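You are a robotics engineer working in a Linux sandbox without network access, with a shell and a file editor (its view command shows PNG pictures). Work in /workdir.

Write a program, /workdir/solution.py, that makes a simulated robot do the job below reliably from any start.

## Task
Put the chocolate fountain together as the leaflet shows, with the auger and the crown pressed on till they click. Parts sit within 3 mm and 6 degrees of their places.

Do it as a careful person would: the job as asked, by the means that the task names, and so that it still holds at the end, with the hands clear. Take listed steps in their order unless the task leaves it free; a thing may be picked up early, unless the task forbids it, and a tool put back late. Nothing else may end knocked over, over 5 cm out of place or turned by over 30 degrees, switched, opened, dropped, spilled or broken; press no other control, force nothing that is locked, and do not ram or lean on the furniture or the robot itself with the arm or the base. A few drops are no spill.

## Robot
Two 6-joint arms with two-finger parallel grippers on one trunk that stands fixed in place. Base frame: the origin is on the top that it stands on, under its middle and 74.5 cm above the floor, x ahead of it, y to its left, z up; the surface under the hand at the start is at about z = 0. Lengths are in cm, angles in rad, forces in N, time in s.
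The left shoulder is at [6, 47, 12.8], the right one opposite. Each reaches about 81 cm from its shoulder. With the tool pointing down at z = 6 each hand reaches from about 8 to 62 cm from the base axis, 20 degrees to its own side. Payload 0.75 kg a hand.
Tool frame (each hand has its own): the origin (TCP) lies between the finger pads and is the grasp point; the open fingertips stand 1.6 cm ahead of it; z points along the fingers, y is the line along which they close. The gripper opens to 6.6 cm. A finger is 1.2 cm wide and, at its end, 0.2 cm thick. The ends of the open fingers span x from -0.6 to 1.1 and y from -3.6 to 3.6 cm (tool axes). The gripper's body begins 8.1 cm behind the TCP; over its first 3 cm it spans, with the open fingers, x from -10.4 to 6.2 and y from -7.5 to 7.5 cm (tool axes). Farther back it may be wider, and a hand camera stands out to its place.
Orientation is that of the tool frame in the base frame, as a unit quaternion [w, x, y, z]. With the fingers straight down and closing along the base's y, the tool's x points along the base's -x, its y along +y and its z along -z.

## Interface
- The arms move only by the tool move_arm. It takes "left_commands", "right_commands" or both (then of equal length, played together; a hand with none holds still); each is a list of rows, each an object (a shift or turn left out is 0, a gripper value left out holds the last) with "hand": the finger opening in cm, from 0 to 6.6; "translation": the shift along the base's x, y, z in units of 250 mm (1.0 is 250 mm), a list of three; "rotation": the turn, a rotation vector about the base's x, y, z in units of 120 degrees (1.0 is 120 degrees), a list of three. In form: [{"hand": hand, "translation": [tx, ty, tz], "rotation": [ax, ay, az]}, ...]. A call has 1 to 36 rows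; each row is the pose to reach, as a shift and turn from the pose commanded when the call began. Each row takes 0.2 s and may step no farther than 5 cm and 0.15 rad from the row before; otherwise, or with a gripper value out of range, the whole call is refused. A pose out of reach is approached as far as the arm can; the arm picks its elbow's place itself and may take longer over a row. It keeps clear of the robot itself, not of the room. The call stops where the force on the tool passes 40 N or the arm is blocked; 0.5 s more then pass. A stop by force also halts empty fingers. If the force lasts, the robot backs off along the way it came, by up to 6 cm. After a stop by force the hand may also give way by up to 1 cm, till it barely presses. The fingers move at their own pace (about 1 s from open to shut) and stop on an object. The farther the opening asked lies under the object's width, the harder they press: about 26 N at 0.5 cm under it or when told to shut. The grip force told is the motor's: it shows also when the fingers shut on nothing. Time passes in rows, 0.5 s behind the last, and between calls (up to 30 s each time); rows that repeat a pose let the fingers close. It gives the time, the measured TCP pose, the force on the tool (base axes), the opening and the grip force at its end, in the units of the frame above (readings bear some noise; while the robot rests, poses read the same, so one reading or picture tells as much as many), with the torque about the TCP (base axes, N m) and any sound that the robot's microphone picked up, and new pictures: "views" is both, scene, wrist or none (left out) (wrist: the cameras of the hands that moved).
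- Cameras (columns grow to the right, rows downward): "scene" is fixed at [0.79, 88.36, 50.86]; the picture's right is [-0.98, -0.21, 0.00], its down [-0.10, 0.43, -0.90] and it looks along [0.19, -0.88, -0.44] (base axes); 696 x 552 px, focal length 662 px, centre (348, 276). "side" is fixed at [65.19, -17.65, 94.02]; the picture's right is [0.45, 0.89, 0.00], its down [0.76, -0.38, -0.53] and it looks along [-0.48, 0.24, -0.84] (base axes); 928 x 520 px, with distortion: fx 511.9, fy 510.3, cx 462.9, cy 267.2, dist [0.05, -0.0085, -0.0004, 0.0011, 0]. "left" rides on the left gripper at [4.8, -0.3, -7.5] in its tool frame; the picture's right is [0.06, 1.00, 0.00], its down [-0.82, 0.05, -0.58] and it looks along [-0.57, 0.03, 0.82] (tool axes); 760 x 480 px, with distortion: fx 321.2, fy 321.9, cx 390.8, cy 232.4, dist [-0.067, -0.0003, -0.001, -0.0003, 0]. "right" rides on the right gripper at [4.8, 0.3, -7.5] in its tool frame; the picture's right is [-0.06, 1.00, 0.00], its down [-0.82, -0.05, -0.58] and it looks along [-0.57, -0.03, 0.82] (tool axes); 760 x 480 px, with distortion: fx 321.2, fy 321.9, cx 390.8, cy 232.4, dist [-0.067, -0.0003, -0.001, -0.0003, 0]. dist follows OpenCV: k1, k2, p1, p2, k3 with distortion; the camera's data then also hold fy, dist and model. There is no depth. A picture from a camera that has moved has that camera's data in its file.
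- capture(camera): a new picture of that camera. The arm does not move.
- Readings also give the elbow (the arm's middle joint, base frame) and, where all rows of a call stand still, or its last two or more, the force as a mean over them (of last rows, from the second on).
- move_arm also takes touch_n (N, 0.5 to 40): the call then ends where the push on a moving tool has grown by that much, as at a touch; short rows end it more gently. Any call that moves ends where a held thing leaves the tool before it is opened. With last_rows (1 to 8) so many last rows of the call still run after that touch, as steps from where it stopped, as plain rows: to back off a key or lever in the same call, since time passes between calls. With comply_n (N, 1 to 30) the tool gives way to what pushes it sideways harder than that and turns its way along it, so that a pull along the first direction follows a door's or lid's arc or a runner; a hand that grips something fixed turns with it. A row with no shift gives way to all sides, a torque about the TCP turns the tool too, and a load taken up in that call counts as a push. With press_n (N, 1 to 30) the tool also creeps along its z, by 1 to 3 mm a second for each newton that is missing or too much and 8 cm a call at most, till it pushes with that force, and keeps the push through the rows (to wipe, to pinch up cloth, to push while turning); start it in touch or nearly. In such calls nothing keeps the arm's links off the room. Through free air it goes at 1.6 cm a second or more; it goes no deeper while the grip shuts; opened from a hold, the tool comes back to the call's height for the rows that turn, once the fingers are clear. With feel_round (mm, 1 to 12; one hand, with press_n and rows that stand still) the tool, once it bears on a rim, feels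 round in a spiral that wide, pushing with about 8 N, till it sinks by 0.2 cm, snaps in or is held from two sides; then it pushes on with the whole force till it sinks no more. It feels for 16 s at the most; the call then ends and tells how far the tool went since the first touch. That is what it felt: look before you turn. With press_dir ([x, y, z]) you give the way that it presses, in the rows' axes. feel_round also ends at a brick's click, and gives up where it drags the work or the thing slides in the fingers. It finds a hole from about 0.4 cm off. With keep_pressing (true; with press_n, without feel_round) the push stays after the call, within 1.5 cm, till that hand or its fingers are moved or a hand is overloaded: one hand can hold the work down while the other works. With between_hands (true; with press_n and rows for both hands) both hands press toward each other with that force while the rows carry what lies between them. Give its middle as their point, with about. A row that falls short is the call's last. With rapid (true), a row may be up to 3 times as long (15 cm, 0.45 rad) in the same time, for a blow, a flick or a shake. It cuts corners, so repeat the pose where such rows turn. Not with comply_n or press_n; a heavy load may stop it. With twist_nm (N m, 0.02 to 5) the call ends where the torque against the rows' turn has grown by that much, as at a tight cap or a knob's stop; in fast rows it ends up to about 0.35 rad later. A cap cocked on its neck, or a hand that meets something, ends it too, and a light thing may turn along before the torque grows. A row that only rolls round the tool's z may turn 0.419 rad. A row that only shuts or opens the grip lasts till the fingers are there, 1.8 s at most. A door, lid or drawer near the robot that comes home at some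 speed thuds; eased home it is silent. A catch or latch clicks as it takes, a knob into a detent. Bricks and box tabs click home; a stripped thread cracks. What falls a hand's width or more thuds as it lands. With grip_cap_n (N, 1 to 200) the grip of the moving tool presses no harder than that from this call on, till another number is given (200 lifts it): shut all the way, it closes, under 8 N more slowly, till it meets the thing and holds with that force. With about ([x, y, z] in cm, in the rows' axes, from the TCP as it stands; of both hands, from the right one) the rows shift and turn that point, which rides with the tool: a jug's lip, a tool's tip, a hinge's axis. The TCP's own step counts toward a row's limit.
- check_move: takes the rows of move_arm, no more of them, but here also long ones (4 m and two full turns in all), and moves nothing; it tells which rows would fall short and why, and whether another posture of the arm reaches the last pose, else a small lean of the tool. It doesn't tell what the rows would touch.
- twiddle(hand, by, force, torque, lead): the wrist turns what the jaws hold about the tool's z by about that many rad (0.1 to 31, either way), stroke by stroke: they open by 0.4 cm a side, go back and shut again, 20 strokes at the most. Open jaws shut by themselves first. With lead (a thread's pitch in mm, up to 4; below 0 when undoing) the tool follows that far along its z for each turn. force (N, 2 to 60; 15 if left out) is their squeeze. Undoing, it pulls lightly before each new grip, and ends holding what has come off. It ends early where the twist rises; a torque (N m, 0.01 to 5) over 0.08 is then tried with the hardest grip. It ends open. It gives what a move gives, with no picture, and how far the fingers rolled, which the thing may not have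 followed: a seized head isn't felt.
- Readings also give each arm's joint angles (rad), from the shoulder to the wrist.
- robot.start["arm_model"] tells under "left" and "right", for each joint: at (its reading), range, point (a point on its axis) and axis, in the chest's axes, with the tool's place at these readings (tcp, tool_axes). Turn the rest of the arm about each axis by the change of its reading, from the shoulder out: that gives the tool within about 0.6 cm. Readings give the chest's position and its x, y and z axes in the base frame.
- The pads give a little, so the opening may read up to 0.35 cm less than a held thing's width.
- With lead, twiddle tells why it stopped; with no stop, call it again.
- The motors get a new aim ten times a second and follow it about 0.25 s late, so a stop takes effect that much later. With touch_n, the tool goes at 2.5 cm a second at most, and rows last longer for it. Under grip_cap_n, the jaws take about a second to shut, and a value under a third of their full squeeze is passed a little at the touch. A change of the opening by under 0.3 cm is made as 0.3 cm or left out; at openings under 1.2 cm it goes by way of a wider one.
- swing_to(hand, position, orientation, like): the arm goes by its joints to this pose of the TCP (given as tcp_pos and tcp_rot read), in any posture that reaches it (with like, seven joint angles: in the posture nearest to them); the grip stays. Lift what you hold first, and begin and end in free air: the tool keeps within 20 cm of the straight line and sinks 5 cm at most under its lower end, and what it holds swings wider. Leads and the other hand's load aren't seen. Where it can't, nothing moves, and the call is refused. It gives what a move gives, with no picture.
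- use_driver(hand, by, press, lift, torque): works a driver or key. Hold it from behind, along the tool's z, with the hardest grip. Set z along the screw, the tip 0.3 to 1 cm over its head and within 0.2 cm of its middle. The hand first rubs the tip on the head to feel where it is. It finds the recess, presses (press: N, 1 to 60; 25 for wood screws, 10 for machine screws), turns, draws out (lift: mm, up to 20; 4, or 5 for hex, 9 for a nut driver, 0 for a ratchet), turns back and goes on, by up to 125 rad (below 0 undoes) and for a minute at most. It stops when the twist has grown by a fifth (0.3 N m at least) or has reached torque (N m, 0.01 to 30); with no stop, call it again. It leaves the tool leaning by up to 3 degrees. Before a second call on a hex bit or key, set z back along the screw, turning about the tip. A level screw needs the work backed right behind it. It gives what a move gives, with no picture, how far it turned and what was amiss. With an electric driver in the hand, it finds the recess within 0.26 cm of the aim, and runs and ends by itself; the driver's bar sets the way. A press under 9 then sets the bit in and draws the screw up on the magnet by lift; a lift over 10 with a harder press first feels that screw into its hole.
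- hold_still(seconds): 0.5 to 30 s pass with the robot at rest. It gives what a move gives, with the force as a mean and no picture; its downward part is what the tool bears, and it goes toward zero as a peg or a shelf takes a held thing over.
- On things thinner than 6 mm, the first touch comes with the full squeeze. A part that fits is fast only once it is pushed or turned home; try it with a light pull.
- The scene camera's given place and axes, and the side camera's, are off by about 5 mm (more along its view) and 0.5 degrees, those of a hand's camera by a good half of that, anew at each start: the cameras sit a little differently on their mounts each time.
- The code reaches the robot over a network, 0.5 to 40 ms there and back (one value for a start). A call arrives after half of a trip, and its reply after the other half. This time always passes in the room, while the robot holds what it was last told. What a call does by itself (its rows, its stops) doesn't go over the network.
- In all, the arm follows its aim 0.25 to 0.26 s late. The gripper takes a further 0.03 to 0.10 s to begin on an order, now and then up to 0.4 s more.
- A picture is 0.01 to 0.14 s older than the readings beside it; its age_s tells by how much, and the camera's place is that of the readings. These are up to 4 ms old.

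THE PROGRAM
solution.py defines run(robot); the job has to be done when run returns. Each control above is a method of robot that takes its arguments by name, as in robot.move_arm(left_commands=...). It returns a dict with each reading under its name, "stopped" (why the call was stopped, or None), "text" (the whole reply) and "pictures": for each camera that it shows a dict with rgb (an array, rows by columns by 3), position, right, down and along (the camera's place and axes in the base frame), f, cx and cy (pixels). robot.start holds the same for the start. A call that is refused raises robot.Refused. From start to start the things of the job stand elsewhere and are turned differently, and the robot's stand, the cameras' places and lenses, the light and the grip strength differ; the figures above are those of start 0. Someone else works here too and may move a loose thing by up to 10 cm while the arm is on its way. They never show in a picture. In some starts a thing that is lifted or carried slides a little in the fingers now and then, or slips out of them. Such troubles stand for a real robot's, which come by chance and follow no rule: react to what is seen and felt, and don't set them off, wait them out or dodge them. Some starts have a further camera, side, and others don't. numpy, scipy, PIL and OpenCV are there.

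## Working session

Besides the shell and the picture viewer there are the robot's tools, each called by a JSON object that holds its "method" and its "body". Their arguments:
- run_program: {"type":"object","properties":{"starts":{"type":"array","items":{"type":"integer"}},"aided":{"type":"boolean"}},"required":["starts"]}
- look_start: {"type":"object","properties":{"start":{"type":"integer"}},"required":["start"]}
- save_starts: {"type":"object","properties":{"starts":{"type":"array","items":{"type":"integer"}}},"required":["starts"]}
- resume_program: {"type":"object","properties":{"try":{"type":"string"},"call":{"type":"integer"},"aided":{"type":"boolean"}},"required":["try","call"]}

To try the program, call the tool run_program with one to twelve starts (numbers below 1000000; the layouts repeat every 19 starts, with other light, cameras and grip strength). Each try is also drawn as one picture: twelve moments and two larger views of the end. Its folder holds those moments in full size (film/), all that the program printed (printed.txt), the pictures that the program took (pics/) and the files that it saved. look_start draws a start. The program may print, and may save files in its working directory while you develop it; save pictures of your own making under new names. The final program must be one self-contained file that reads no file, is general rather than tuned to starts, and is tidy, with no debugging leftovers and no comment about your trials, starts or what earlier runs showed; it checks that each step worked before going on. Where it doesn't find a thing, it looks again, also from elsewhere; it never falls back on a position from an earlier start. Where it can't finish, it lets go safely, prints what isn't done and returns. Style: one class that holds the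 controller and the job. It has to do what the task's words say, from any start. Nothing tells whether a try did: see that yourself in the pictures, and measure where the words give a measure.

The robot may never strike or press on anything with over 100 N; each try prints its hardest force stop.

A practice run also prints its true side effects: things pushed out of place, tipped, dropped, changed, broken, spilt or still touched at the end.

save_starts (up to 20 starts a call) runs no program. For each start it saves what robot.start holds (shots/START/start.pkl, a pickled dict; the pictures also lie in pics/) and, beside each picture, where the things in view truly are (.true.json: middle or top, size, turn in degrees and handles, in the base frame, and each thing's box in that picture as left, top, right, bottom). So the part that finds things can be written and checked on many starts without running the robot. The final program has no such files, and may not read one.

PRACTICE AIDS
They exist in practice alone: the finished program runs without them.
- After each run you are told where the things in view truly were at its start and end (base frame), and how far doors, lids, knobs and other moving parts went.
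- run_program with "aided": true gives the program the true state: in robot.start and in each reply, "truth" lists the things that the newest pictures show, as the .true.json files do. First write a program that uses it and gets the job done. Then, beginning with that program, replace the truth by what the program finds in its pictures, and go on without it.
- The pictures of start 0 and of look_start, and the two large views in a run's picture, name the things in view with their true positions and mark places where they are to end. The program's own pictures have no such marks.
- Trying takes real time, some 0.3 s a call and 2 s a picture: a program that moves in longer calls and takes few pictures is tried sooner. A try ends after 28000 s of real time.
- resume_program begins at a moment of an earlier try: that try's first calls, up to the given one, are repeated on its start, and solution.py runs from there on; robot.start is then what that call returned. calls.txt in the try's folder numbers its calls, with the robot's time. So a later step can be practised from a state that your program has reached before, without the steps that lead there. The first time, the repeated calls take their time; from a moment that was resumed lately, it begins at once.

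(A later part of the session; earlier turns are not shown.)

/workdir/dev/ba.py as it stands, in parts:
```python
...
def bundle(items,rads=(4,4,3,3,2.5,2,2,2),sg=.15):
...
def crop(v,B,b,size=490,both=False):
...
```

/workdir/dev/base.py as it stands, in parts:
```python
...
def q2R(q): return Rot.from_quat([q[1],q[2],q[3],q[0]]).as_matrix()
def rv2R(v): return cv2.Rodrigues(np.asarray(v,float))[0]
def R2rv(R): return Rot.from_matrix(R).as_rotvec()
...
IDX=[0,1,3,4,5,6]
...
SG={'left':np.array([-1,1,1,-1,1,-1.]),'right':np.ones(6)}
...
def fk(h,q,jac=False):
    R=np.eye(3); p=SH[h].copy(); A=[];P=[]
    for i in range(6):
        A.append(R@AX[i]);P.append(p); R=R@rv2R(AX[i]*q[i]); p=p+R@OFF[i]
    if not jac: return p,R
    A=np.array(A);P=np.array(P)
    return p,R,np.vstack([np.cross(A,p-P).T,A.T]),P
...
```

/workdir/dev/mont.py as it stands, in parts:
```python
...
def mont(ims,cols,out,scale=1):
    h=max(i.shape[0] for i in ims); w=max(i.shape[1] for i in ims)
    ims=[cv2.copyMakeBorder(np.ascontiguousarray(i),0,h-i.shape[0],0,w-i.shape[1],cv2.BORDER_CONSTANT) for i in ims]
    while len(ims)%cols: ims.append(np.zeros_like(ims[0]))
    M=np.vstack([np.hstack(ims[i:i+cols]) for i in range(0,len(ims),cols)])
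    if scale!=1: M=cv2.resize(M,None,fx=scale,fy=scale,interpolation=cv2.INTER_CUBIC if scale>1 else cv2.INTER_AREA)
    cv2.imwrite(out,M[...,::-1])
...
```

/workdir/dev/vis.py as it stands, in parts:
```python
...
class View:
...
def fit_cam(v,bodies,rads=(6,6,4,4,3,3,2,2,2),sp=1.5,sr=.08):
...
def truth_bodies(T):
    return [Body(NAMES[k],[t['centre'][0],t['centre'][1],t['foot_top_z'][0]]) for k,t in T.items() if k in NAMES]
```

View /workdir/v/a.png

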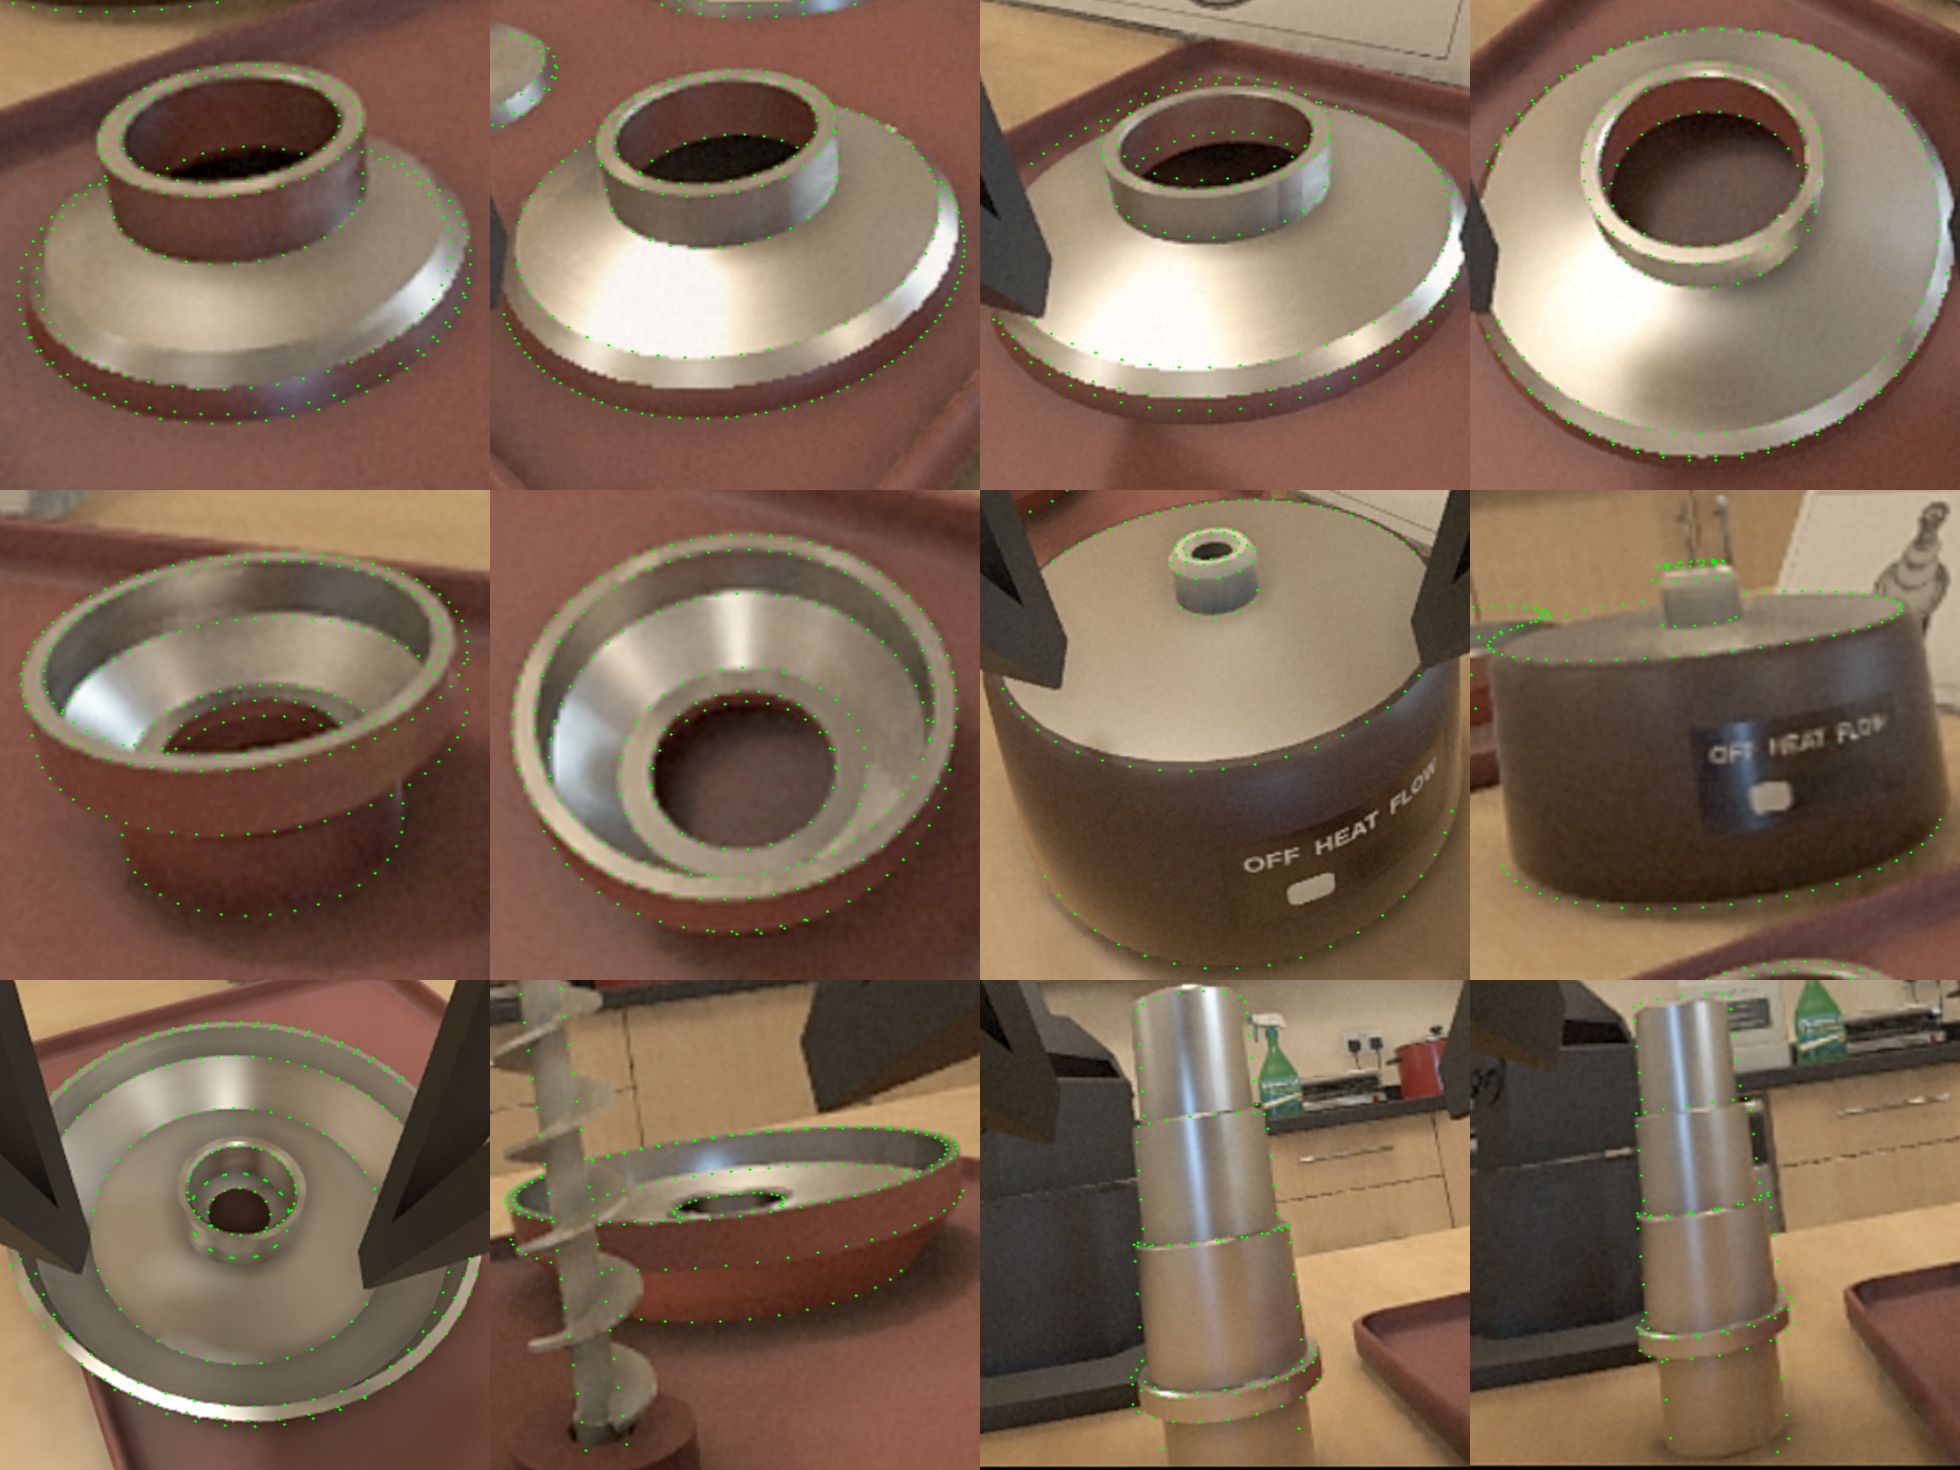

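```bash
cd /workdir/dev; python3 - <<'E'
import re
s=open('vis.py').read()
a=s.index("PROF={\n"); b=s.index("NAMES=")
s=s[:a]+"""PROF={
'large':[(2.15,2.5,1),(2.5,2.5,1),(2.5,1.4,1),(5.2,0.85,1),(5.6,0.45,1),(5.6,0,1),(5.3,0,0),(5.1,.55,0),(2.15,1.1,1)],
'middle':[(1.88,2.5,1),(2.23,2.5,1),(2.23,1.4,1),(4.2,0.85,1),(4.6,0.45,1),(4.6,0,1),(4.3,0,0),(4.1,.55,0),(1.88,1.1,1)],
'small':[(1.6,2.5,1),(1.95,2.5,1),(1.95,1.4,1),(3.2,0.85,1),(3.6,0.45,1),(3.6,0,1),(3.3,0,0),(3.1,.55,0),(1.6,1.1,1)],
'crown':[(2.4,2.7,1),(2.7,2.7,1),(2.7,1.9,1),(1.85,1.0,0),(1.85,0,1),(1.55,0,0),(1.55,.9,0),(1.25,.9,1),(1.25,1.15,1),(1.62,1.15,1),(2.4,1.85,1)],
'base':[(0,0,0),(7,0,1),(7,0.6,0),(6.5,5.6,0),(6.0,6.05,1),(1.1,6.05,1),(1.1,7.3,1),(0.9,7.6,1),(0.72,7.6,1),(0.52,7.4,1),(0.52,6.4,0),(0,6.4,0)],
'bowl':[(1.2,0,0),(5.8,0,1),(7.75,2.1,1),(7.75,3.4,1),(7.45,3.4,1),(7.45,2.1,1),(5.7,0.3,1),(2.15,0.3,1),(2.15,2.1,1),(1.85,2.1,1),(1.85,0.3,1),(1.2,0.3,1)],
'tower':[(1.25,0,0),(1.7,0,1),(1.7,3.2,0),(2.35,3.2,1),(2.35,3.7,1),(2.04,3.7,1),(2.04,6.9,1),(1.78,6.9,1),(1.78,9.9,1),(1.52,9.9,1),(1.52,13.2,1),(1.25,13.2,1)],
'auger':[(0,0,0),(0.42,0,0),(0.42,12.9,0),(0.65,12.9,1),(0.65,15.2,1),(0,15.2,0)],
}
"""+s[b:]
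open('vis.py','w').write(s)
E
cat > t3.py <<'E'
from ba import *
L=pickle.load(open('../runs/003_start0/log.pkl','rb'))['pics']
out,M=pickle.load(open('poses3.pkl','rb')); out.update(pickle.load(open('poses3b.pkl','rb'))[0]); cache={}; items={}
rng=np.random.default_rng(0)
def multi(v,B,n=8):
    best=None; p,R=v.p,v.R
    for k in range(n):
        v.p,v.R=p,R
        if k:
            c=p+R[:,2]*16; dR=rv2R(rng.normal(size=3)*.02); v.p=c+dR@(p-c)+R[:,2]*rng.normal()*.3; v.R=dR@R
        q,N,sd=fit_cam(v,B,rads=(5,4,4,3,3,2,2))
        if best is None or q>best[0]: best=(q,v.p,v.R)
    q,v.p,v.R=best; return q
for i in out:
    e=L[i]; v=View(e['pic']); v.mask=M[e['cam']]; v.p,v.R=out[i]
    items[i]=(v,[cache.setdefault((b.name,tuple(b.p)),b) for b in truth_bodies(e['truth'])])
for it in range(2):
    Q={i:multi(*items[i]) for i in items}
    bundle(list(items.values()),rads=(3,3,2.5,2,2,2,1.5,1.5,1.5),sg=.05)
for i,(v,B) in items.items(): print(i,L[i]['cam'][0],round(Q[i],2),'dp',v.p-v.p0,'dr',np.degrees(R2rv(v.R@v.R0.T)))
pickle.dump(({i:(v.p,v.R) for i,(v,B) in items.items()},M),open('poses3b.pkl','wb'))
ims=[]
for i,n in [(3,'small'),(15,'small'),(9,'large'),(17,'crown'),(19,'base'),(27,'bowl'),(35,'tower'),(24,'tower')]:
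    v,B=items[i]; ims.append(crop(v,B,[b for b in B if b.name==n][0]))
mont(ims,4,'../v/a.png')
E
time python3 t3.py
```

```text
large (2.16,2.50)0.67 (2.49,2.50)0.66 (2.49,1.40)0.61 (5.15,0.86)0.61 (5.60,0.31)0.32 (5.60,0.00)0.60 (5.30,0.00) (5.10,0.55) (2.16,1.13)0.63
middle (1.88,2.50)0.71 (2.21,2.50)0.67 (2.21,1.40)0.63 (4.10,0.81)0.76 (4.60,0.23)0.27 (4.60,0.00)0.61 (4.30,0.00) (4.10,0.55) (1.88,1.10)0.76
small (1.64,2.50)0.73 (1.96,2.50)0.77 (1.96,1.38)0.69 (3.15,0.90)0.42 (3.60,0.35)0.25 (3.60,0.00)0.62 (3.30,0.00) (3.10,0.55) (1.64,1.13)0.55
crown (2.44,2.70)0.73 (2.70,2.70)0.86 (2.70,1.80)0.53 (1.89,1.00) (1.89,0.00)0.30 (1.55,0.00) (1.55,0.92) (1.24,0.92)0.48 (1.24,1.11)0.81 (1.65,1.11)0.62 (2.44,1.80)0.60
base (0.00,0.00) (7.00,0.00)0.17 (7.00,0.60) (6.50,5.60) (5.90,6.13)0.48 (1.10,6.13)0.47 (1.10,7.28)0.64 (0.94,7.60)0.66 (0.72,7.60)0.45 (0.54,7.41)0.90 (0.54,6.40) (0.00,6.40)
bowl (1.20,0.00) (5.77,0.00)0.64 (7.75,2.08)0.33 (7.75,3.40)0.87 (7.44,3.40)0.85 (7.44,1.86)0.40 (5.69,0.30)0.81 (2.03,0.30)0.09 (2.03,2.10)0.57 (1.89,2.10)0.57 (1.89,0.32)0.60 (1.20,0.32)0.98
tower (1.24,0.00) (1.75,0.00)0.23 (1.75,3.12) (2.35,3.12)0.55 (2.35,3.72)0.55 (2.03,3.72)0.48 (2.03,6.91)0.47 (1.79,6.91)0.55 (1.79,9.90)0.58 (1.56,9.90)0.51 (1.56,13.20)0.57 (1.24,13.20)0.91
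auger (0.00,0.00) (0.40,0.00) (0.40,12.84) (0.65,12.84)0.37 (0.65,15.20)0.67 (0.00,15.20)
large (2.13,2.50)0.74 (2.46,2.50)0.79 (2.46,1.39)0.85 (5.10,0.81)0.84 (5.60,0.02)0.66 (5.60,0.01)0.68 (5.30,0.01) (5.10,0.55) (2.13,1.14)0.77
middle (1.89,2.50)0.69 (2.20,2.50)0.72 (2.20,1.39)0.75 (4.09,0.81)0.85 (4.59,0.00)0.52 (4.59,-0.00)0.53 (4.30,-0.00) (4.10,0.55) (1.89,1.11)0.78
small (1.65,2.50)0.77 (1.96,2.50)0.90 (1.96,1.38)0.79 (3.09,0.83)0.66 (3.60,0.05)0.52 (3.60,0.02)0.60 (3.30,0.02) (3.10,0.55) (1.65,1.12)0.67
crown (2.45,2.70)0.86 (2.70,2.70)0.94 (2.70,1.80)0.65 (1.94,1.00) (1.94,-0.02)0.52 (1.55,-0.02) (1.55,0.82) (1.24,0.82)0.63 (1.24,1.11)0.94 (1.65,1.11)0.73 (2.45,1.80)0.71
base (0.00,-0.04) (7.00,-0.04)0.18 (7.00,0.60) (6.50,5.60) (5.85,6.14)0.61 (1.11,6.14)0.49 (1.11,7.29)0.66 (0.94,7.60)0.71 (0.72,7.60)0.47 (0.54,7.41)0.96 (0.54,6.40) (0.00,6.40)
bowl (1.20,0.01) (5.77,0.01)0.70 (7.75,2.08)0.33 (7.75,3.40)0.85 (7.44,3.40)0.86 (7.44,1.74)0.38 (5.69,0.30)0.80 (2.02,0.30)0.09 (2.02,2.11)0.61 (1.88,2.11)0.57 (1.88,0.33)0.61 (1.20,0.33)0.97
tower (1.24,0.01) (1.79,0.01)0.27 (1.79,3.10) (2.35,3.10)0.57 (2.35,3.72)0.58 (2.03,3.72)0.50 (2.03,6.90)0.53 (1.79,6.90)0.52 (1.79,9.90)0.56 (1.57,9.90)0.52 (1.57,13.20)0.52 (1.24,13.20)0.93
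auger (0.00,-0.00) (0.39,-0.00) (0.39,12.80) (0.64,12.80)0.50 (0.64,15.20)0.68 (0.00,15.20)
0 l 0.77 dp [-0.13  0.38  0.8 ] dr [0.87 2.02 1.08]
1 r 0.7 dp [-0.53 -0.24  0.34] dr [-0.39  1.31 -3.7 ]
2 r 0.58 dp [-0.29 -0.61  0.36] dr [-0.87  1.48 -4.93]
3 r 0.49 dp [-0.26 -0.85  0.12] dr [ 0.03  2.66 -4.76]
4 r 0.69 dp [-0.36 -0.46  0.46] dr [-0.31  1.52 -4.93]
5 r 0.67 dp [-0.43 -0.59  0.19] dr [ 0.64  2.64 -4.64]
6 r 0.73 dp [-0.44 -0.31  0.46] dr [ 0.49  1.36 -4.93]
7 r 0.66 dp [-0.44 -0.42  0.19] dr [ 1.68  2.3  -4.75]
8 r 0.71 dp [-0.43 -0.48  0.44] dr [-0.16  1.33 -4.86]
9 r 0.67 dp [-0.41 -0.63  0.13] dr [ 0.88  2.38 -4.84]
10 r 0.69 dp [-0.25 -0.59  0.05] dr [-0.45  2.8  -4.89]
11 r 0.7 dp [-0.59 -0.2   0.28] dr [-0.47  1.21 -3.85]
12 r 0.68 dp [ 0.06 -0.36  0.06] dr [ 1.04  1.94 -3.7 ]
15 r 0.53 dp [ 0.76 -0.8   0.16] dr [ 0.65  2.15 -4.82]
16 r 0.65 dp [ 0.64 -0.8   0.28] dr [ 1.16  1.95 -5.08]
17 r 0.81 dp [ 0.42 -0.96  0.33] dr [ 1.93  1.31 -4.93]
18 r 0.68 dp [ 0.56 -0.88  0.25] dr [ 1.44  1.75 -4.72]
20 r 0.64 dp [ 0.68 -0.45 -0.01] dr [ 0.71  2.89 -3.68]
21 r 0.68 dp [ 0.07 -0.45  0.1 ] dr [ 1.27  1.96 -3.71]
22 l 0.67 dp [0.16 0.91 0.65] dr [ 0.87  1.93 -2.28]
23 l 0.68 dp [0.11 0.38 0.65] dr [2.08 1.64 1.15]
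24 l 0.63 dp [0.2  0.84 0.75] dr [2.02 1.12 1.24]
25 l 0.74 dp [-0.18  0.28  0.74] dr [1.05 1.98 1.  ]
26 l 0.67 dp [0.91 0.07 0.3 ] dr [1.04 2.08 1.44]
27 l 0.72 dp [1.02 0.69 0.61] dr [0.75 0.65 0.11]
28 l 0.63 dp [0.97 0.13 0.29] dr [1.76 1.3  1.89]
29 l 0.67 dp [1.08 0.09 0.13] dr [1.61 1.84 1.53]
30 l 0.67 dp [0.9  0.08 0.3 ] dr [1.04 2.03 1.47]
31 r 0.72 dp [-0.12 -0.8  -0.12] dr [ 0.06  4.84 -1.96]
32 r 0.71 dp [-0.03 -0.86 -0.3 ] dr [ 0.17  4.69 -2.24]
33 r 0.7 dp [ 0.09 -0.77 -0.18] dr [ 0.66  4.4  -2.46]
34 r 0.71 dp [ 0.31 -0.71 -0.28] dr [ 0.65  4.38 -2.45]
35 r 0.69 dp [ 0.21 -0.68 -0.35] dr [ 0.47  5.08 -2.35]Traceback (most recent call last):
  File "/workdir/dev/t3.py", line 24, in <module>
    v,B=items[i]; ims.append(crop(v,B,[b for b in B if b.name==n][0]))
        ~~~~~^^^
KeyError: 19

real	1m33.553s
user	1m32.993s
sys	0m0.164s
```

View /workdir/v/a.png

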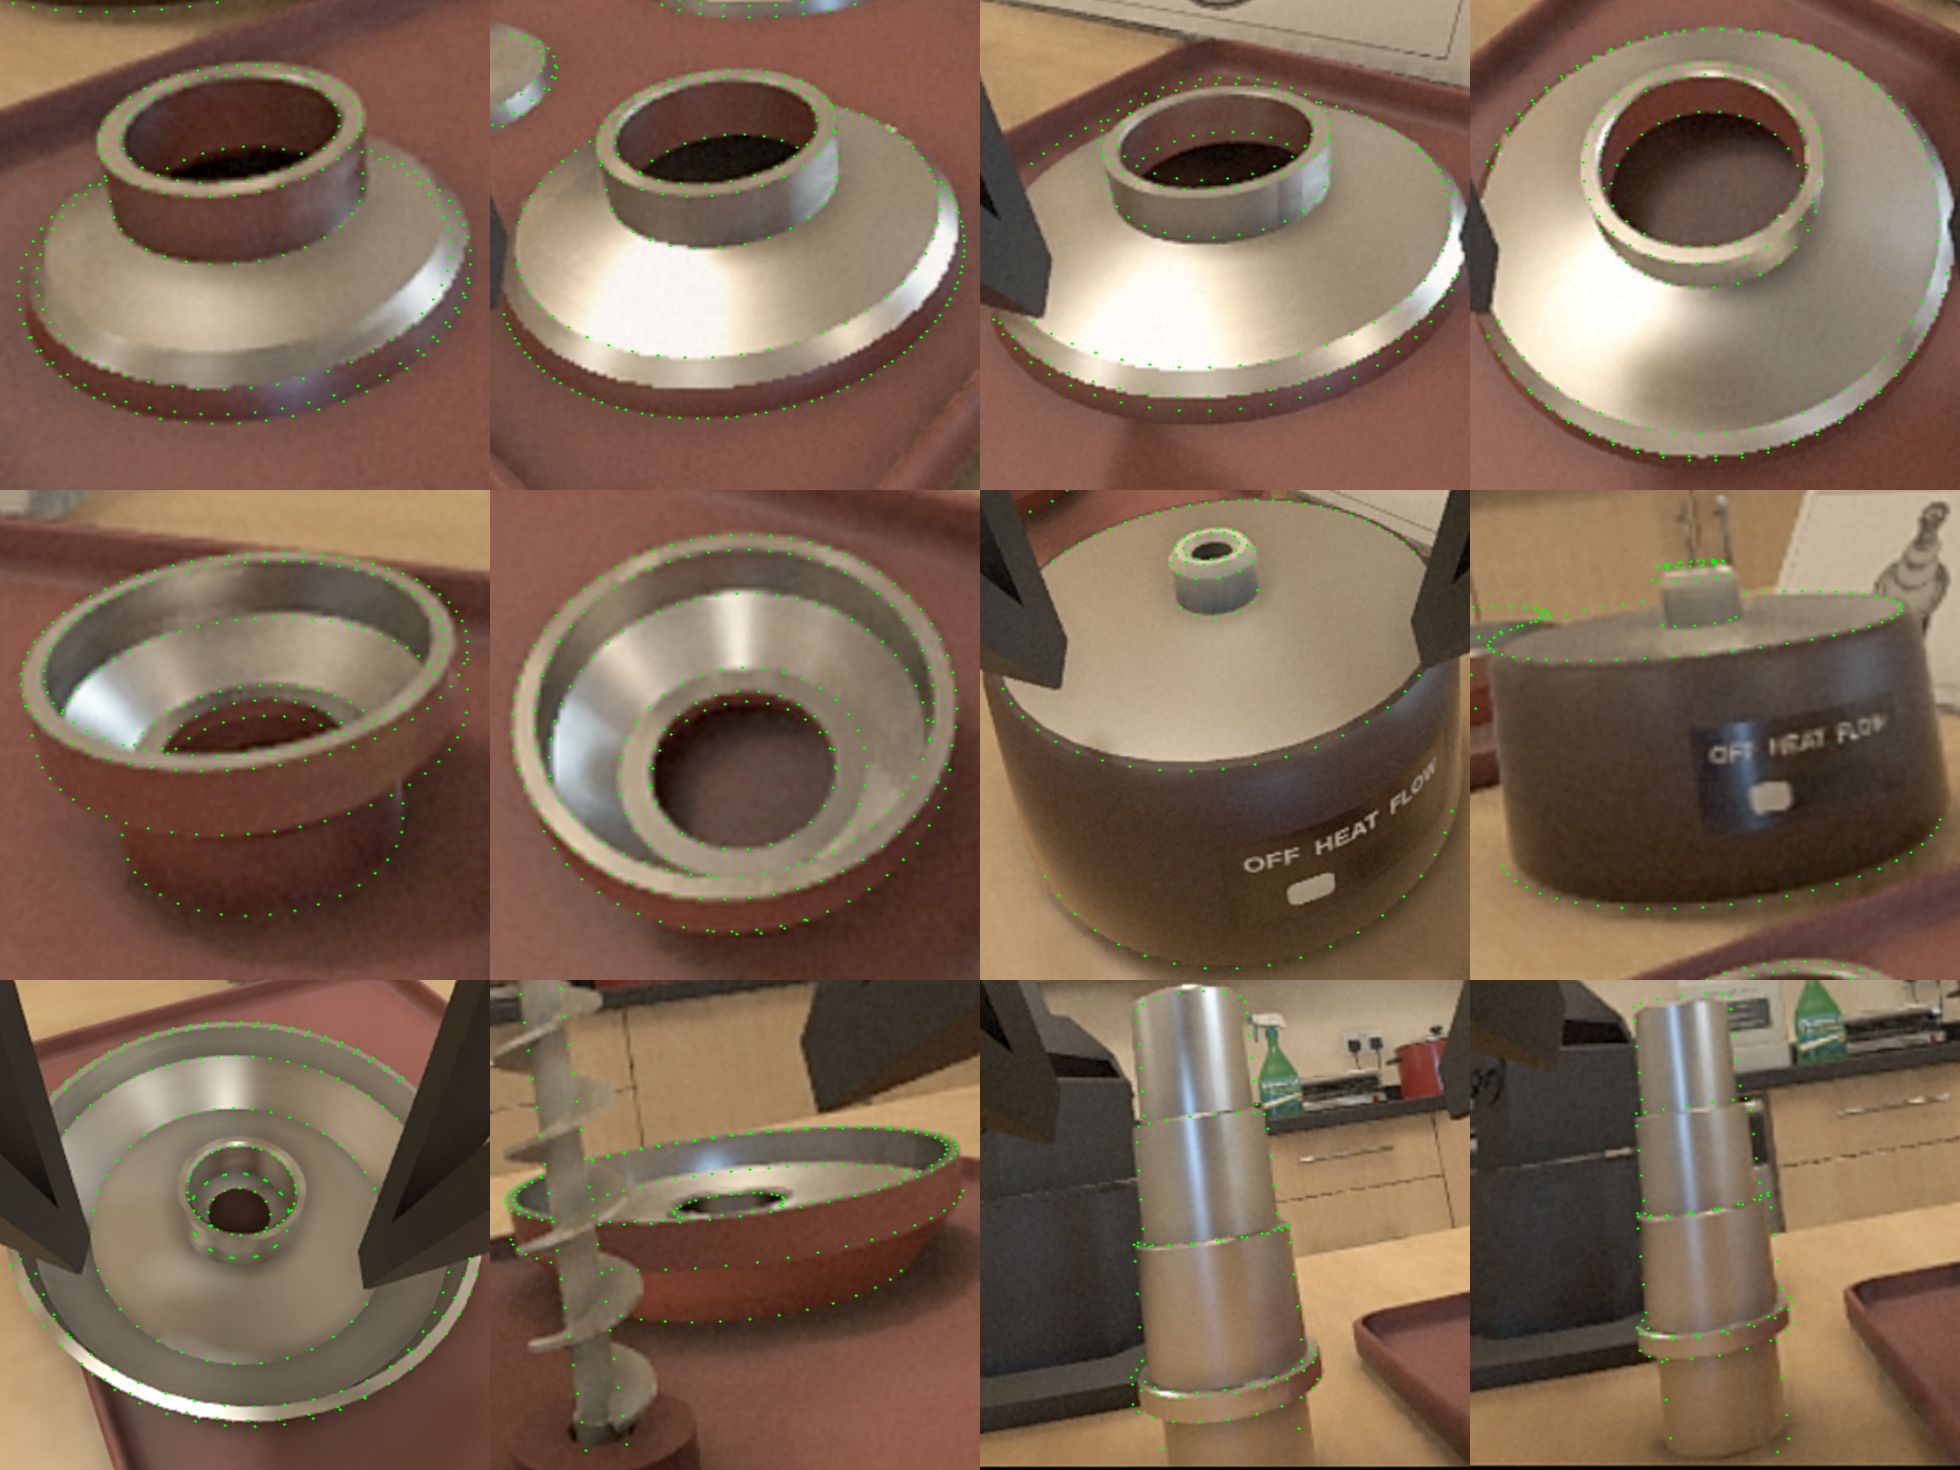

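```bash
cd /workdir/dev; python3 - <<'E'
import re
s=open('vis.py').read()
a=s.index("PROF={\n"); b=s.index("NAMES=")
s=s[:a]+"""PROF={
'large':[(2.13,2.5,1),(2.45,2.5,1),(2.45,1.4,1),(5.1,0.8,1),(5.47,0.42,1),(5.6,0,1),(5.3,0,0),(5.0,.55,0),(2.13,1.12,1)],
'middle':[(1.89,2.5,1),(2.2,2.5,1),(2.2,1.4,1),(4.1,0.8,1),(4.47,0.42,1),(4.6,0,1),(4.3,0,0),(4.0,.55,0),(1.89,1.12,1)],
'small':[(1.65,2.5,1),(1.96,2.5,1),(1.96,1.4,1),(3.1,0.8,1),(3.47,0.42,1),(3.6,0,1),(3.3,0,0),(3.0,.55,0),(1.65,1.12,1)],
'crown':[(2.45,2.7,1),(2.7,2.7,1),(2.7,1.8,1),(1.95,1.0,0),(1.95,0,1),(1.62,0,0),(1.62,.8,0),(1.25,.8,1),(1.25,1.1,1),(1.65,1.1,1),(2.45,1.8,1)],
'base':[(0,0,0),(6.8,0,0),(7,0.4,1),(6.5,5.6,0),(6.2,6.0,0),(5.8,6.15,1),(1.1,6.15,1),(1.1,7.3,1),(0.93,7.6,1),(0.72,7.6,1),(0.54,7.4,1),(0.54,6.4,0),(0,6.4,0)],
'bowl':[(1.2,0,0),(5.8,0,1),(7.6,2.0,1),(7.75,3.4,1),(7.45,3.4,1),(7.3,2.1,1),(5.7,0.3,1),(2.2,0.3,1),(2.2,2.1,1),(2.0,2.1,1),(1.86,1.9,1),(1.86,0.3,1),(1.2,0.3,1)],
'tower':[(1.25,0,0),(1.78,0,1),(1.78,3.1,0),(2.35,3.1,1),(2.35,3.7,1),(2.03,3.7,1),(2.03,6.9,1),(1.79,6.9,1),(1.79,9.9,1),(1.55,9.9,1),(1.55,13.2,1),(1.25,13.2,1)],
'auger':[(0,0,0),(0.4,0,0),(0.4,12.8,0),(0.65,12.8,1),(0.65,15.2,1),(0,15.2,0)],
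}
"""+s[b:]
open('vis.py','w').write(s)
E
sed -i "s/(19,'base')/(10,'base')/" t3.py; python3 t3.py | tail -41 | head -8
cat > t4.py <<'E'
from vis import *
from scipy.optimize import least_squares
L=pickle.load(open('../runs/003_start0/log.pkl','rb'))['pics']
out,M=pickle.load(open('poses3b.pkl','rb'))
for h in('right','left'):
    D=[]
    for i in out:
        e=L[i]
        if e['cam']!=h: continue
        v=View(e['pic']); pm=np.array(e['last'][h+'_tcp_pos']); Rm=q2R(e['last'][h+'_tcp_rot']); q=np.array(e['last'][h+'_joint angles'])[IDX]*SG[h]
        p,R=out[i]; Rt=R@v.R0.T@Rm; pt=p-Rt@np.array([4.8,.3 if h=='right' else -.3,-7.5])
        _,_,J,_=fk(h,q,True); er=np.r_[pt-pm,R2rv(Rt@Rm.T)]
        print(i,h[0],'q',q,'dp',er[:3],'dr',np.degrees(er[3:]),'tool',np.degrees(Rm.T@er[3:]),'dq',np.degrees(np.linalg.solve(J,er)))
E
python3 t4.py
```

```text
large (2.12,2.48)0.81 (2.46,2.48)0.78 (2.46,1.38)0.85 (5.09,0.80)0.84 (5.44,0.50)0.72 (5.59,-0.01)0.73 (5.30,-0.01) (5.00,0.55) (2.12,1.13)0.76
middle (1.90,2.50)0.73 (2.20,2.50)0.72 (2.20,1.38)0.72 (4.09,0.80)0.85 (4.43,0.50)0.65 (4.59,-0.02)0.60 (4.30,-0.02) (4.00,0.55) (1.90,1.09)0.71
small (1.65,2.50)0.74 (1.96,2.50)0.89 (1.96,1.37)0.81 (3.09,0.81)0.66 (3.44,0.51)0.73 (3.59,-0.01)0.57 (3.30,-0.01) (3.00,0.55) (1.65,1.11)0.63
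crown (2.44,2.70)0.87 (2.70,2.70)0.94 (2.70,1.80)0.64 (1.95,1.00) (1.95,-0.01)0.52 (1.62,-0.01) (1.62,0.81) (1.24,0.81)0.65 (1.24,1.10)0.94 (1.65,1.10)0.74 (2.44,1.80)0.73
base (0.00,0.00) (6.80,0.00) (6.97,0.50)0.48 (6.50,5.60) (6.20,6.00) (5.79,6.21)0.93 (1.14,6.21)0.77 (1.14,7.30)0.68 (0.95,7.60)0.76 (0.73,7.60)0.42 (0.55,7.40)0.97 (0.55,6.40) (0.00,6.40)
bowl (1.20,0.01) (5.78,0.01)0.72 (7.58,1.99)0.70 (7.75,3.40)0.89 (7.44,3.40)0.87 (7.29,1.99)0.86 (5.69,0.30)0.81 (2.25,0.30)0.52 (2.25,2.20)0.44 (2.02,2.20)0.64 (1.91,2.03)0.58 (1.91,0.31)0.68 (1.20,0.31)0.97
tower (1.24,0.01) (1.82,0.01)0.31 (1.82,3.06) (2.35,3.06)0.60 (2.35,3.69)0.58 (2.03,3.69)0.51 (2.03,6.88)0.53 (1.79,6.88)0.55 (1.79,9.88)0.56 (1.57,9.88)0.53 (1.57,13.20)0.52 (1.24,13.20)0.96
auger (0.00,0.00) (0.39,0.00) (0.39,12.76) (0.64,12.76)0.58 (0.64,15.20)0.66 (0.00,15.20)
1 r q [ 0.94 -0.24  1.5   0.01  1.89  0.42] dp [-0.42 -0.4   0.29] dr [-0.46  1.4  -3.72] tool [-0.33  1.41  3.73] dq [-0.42 -0.16 -0.41  0.93  1.72  3.61]
2 r q [ 1.04  0.08  2.01  0.02  1.04 -0.01] dp [-0.02 -0.83  0.18] dr [-0.78  1.44 -4.93] tool [-0.83  1.33  4.95] dq [-1.14 -0.61  0.41  0.93  1.56  3.35]
3 r q [ 1.03 -0.11  2.42  0.06  0.42 -0.07] dp [ 0.13 -1.   -0.11] dr [-0.    2.65 -4.75] tool [-0.14  1.23  5.29] dq [-1.54 -0.79  0.73  1.69  1.37  2.35]
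4 r q [ 0.83 -0.19  2.33  0.02  1.   -0.02] dp [-0.16 -0.57  0.29] dr [-0.33  1.52 -4.96] tool [-0.88  1.17  4.98] dq [-1.28 -0.56 -0.08  1.01  1.85  3.18]
5 r q [ 0.81 -0.45  2.69  0.08  0.47 -0.1 ] dp [-0.1  -0.8  -0.02] dr [ 0.66  2.67 -4.67] tool [-0.29  1.17  5.28] dq [-2.05 -0.95  0.29  2.12  1.97  1.55]
6 r q [ 0.51  0.1   1.98  0.02  1.06 -0.02] dp [-0.31 -0.45  0.33] dr [ 0.38  1.42 -4.92] tool [-1.03  0.97  4.94] dq [-0.98 -0.54  0.03  1.16  1.52  3.4 ]
7 r q [ 0.5  -0.09  2.39  0.07  0.42 -0.08] dp [-0.27 -0.67 -0.01] dr [ 1.58  2.31 -4.78] tool [-0.35  1.12  5.41] dq [-1.28 -0.57  0.27  1.85  1.5   2.56]
8 r q [ 0.75  0.29  1.72  0.02  1.13 -0.02] dp [-0.2  -0.62  0.29] dr [-0.17  1.43 -4.84] tool [-0.85  1.04  4.87] dq [-0.85 -0.57  0.27  0.91  1.39  3.64]
9 r q [ 0.75  0.09  2.17  0.05  0.46 -0.06] dp [-0.08 -0.88 -0.05] dr [ 0.85  2.45 -4.79] tool [-0.18  1.09  5.34] dq [-1.15 -0.62  0.6   1.28  1.16  3.14]
10 r q [ 1.05  0.34  1.61  0.03  0.76 -0.03] dp [ 0.13 -0.94 -0.17] dr [ 0.02  2.86 -4.45] tool [-0.42  1.28  5.11] dq [-0.95 -0.61  0.94  1.13  1.    3.42]
11 r q [ 0.94 -0.26  1.6   0.01  1.8   0.41] dp [-0.44 -0.42  0.23] dr [-0.46  1.39 -3.84] tool [-0.34  1.39  3.85] dq [-0.41 -0.28 -0.18  0.9   1.6   3.66]
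12 r q [ 1.   -0.5   1.87 -0.22  1.33 -2.72] dp [ 0.03 -0.02  0.12] dr [ 1.08  2.42 -3.72] tool [ 0.21 -1.51  4.3 ] dq [-0.82  0.87 -1.31  1.22  1.55  3.2 ]
15 r q [ 1.16 -0.07  2.29 -0.58  0.43 -2.29] dp [ 0.47 -0.52  0.08] dr [ 0.58  2.13 -4.87] tool [-1.12 -1.2   5.09] dq [-0.83 -0.09 -0.63  1.96  1.9   2.45]
16 r q [ 1.01 -0.38  2.59 -0.61  0.46 -2.22] dp [ 0.38 -0.47  0.2 ] dr [ 1.16  1.96 -5.07] tool [-1.14 -1.11  5.32] dq [-1.06 -0.08 -0.92  2.37  1.92  2.07]
17 r q [ 0.63 -0.06  2.28 -0.57  0.43 -2.3 ] dp [ 0.29 -0.48  0.26] dr [ 1.87  1.35 -4.94] tool [-0.97 -0.93  5.28] dq [-0.69 -0.01 -1.04  1.96  1.93  2.7 ]
18 r q [ 0.86  0.13  2.04 -0.5   0.47 -2.39] dp [ 0.36 -0.48  0.15] dr [ 1.39  1.92 -4.79] tool [-0.88 -1.13  5.15] dq [-0.69  0.07 -0.96  1.74  1.93  2.83]
20 r q [ 1.13  0.41  1.05 -0.22  1.17 -2.77] dp [ 0.24 -0.21 -0.08] dr [ 0.73  2.8  -3.68] tool [ 0.19 -1.59  4.41] dq [-0.63  0.9  -1.85  1.23  2.19  3.2 ]
21 r q [ 1.01 -0.5   1.87 -0.23  1.32 -2.72] dp [-0.01  0.05  0.12] dr [ 1.06  2.37 -3.73] tool [ 0.16 -1.46  4.3 ] dq [-0.55  0.93 -1.35  1.03  1.56  3.47]
31 r q [ 1.14 -0.22  2.16  0.96  0.3  -1.07] dp [ 0.35 -0.74 -0.35] dr [ 0.16  4.77 -1.87] tool [-0.74  0.56  5.04] dq [-1.81 -0.54  0.9   2.96  2.11  1.22]
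32 r q [ 1.28  0.25  1.85  1.49  0.13 -1.55] dp [ 0.48 -0.77 -0.45] dr [ 0.22  4.64 -2.15] tool [-0.5   0.47  5.07] dq [-1.25 -0.49  1.44  3.88  1.51  0.47]
33 r q [ 1.3   0.48  1.68  2.18  0.09 -2.22] dp [ 0.62 -0.78 -0.36] dr [ 0.93  4.35 -2.44] tool [-0.16 -0.11  5.07] dq [-1.12 -0.53  1.84  5.19  1.72 -0.76]
34 r q [ 1.41  0.41  1.83  2.85  0.3  -2.88] dp [ 0.94 -0.67 -0.35] dr [ 0.74  4.33 -2.37] tool [ 0.58 -0.45  4.94] dq [-1.17 -0.27  1.68 -0.01  1.9   4.39]
35 r q [ 1.46  0.66  1.41  2.74  0.11 -2.76] dp [ 0.81 -0.62 -0.45] dr [ 0.52  5.05 -2.27] tool [ 0.13 -0.18  5.55] dq [-0.96 -0.48  2.01 -0.45  1.86  5.56]
0 l q [-0.55 -0.39  1.65 -0.01  1.88 -0.04] dp [-0.35  0.64  0.56] dr [0.88 2.06 1.06] tool [ 0.26  2.22 -1.09] dq [ 1.2   0.56 -1.58 -0.37  3.23 -0.01]
22 l q [-0.52 -0.15  2.29 -0.01  1.    0.02] dp [-0.23  0.89  0.43] dr [ 0.87  1.91 -2.22] tool [0.24 2.12 2.19] dq [ 1.58 -0.33 -0.64 -0.24  3.12  3.89]
23 l q [-1.04 -0.18  1.92 -0.01  1.4  -0.56] dp [-0.15  0.81  0.41] dr [1.92 1.43 1.31] tool [-1.04  2.14 -1.34] dq [ 0.71 -0.03 -0.77 -0.26  3.18 -0.6 ]
24 l q [-1.19 -0.65  2.32 -0.01  1.47  0.02] dp [0.06 1.22 0.51] dr [1.98 1.09 1.22] tool [ 0.31  2.22 -1.24] dq [ 2.13 -0.83 -0.52 -0.27  3.61  0.9 ]
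25 l q [-0.56 -0.4   1.66 -0.01  1.89 -0.03] dp [-0.45  0.58  0.47] dr [0.94 1.95 1.08] tool [ 0.17  2.14 -1.11] dq [ 0.87  0.37 -1.23 -0.25  3.01 -0.33]
26 l q [-0.81 -0.53  1.84  0.21  1.39  2.73] dp [0.5  0.27 0.27] dr [1.04 2.16 1.46] tool [ 0.82 -2.41 -1.17] dq [ 1.78  2.05 -2.65 -1.02  2.76  0.7 ]
27 l q [-0.83 -0.26  2.44  0.75  0.73  1.72] dp [0.79 0.83 0.52] dr [1.01 0.58 0.11] tool [ 0.93 -0.49  0.51] dq [ 2.69 -0.32 -1.14 -1.91  0.56  4.83]
28 l q [-1.15 -0.43  2.22  0.32  0.83  2.58] dp [0.66 0.46 0.19] dr [1.78 1.34 1.9 ] tool [ 1.4  -2.21 -1.32] dq [ 1.55  1.01 -1.97 -1.25  3.05  1.03]
29 l q [-1.09  0.21  1.3   0.23  1.08  2.75] dp [0.63 0.38 0.04] dr [1.68 1.74 1.53] tool [ 0.87 -2.44 -1.22] dq [ 0.93  1.57 -3.17 -0.87  3.95  0.29]
30 l q [-0.81 -0.53  1.84  0.22  1.38  2.73] dp [0.49 0.29 0.26] dr [1.04 2.1  1.47] tool [ 0.84 -2.36 -1.18] dq [ 1.76  1.97 -2.57 -1.    2.72  0.68]
```

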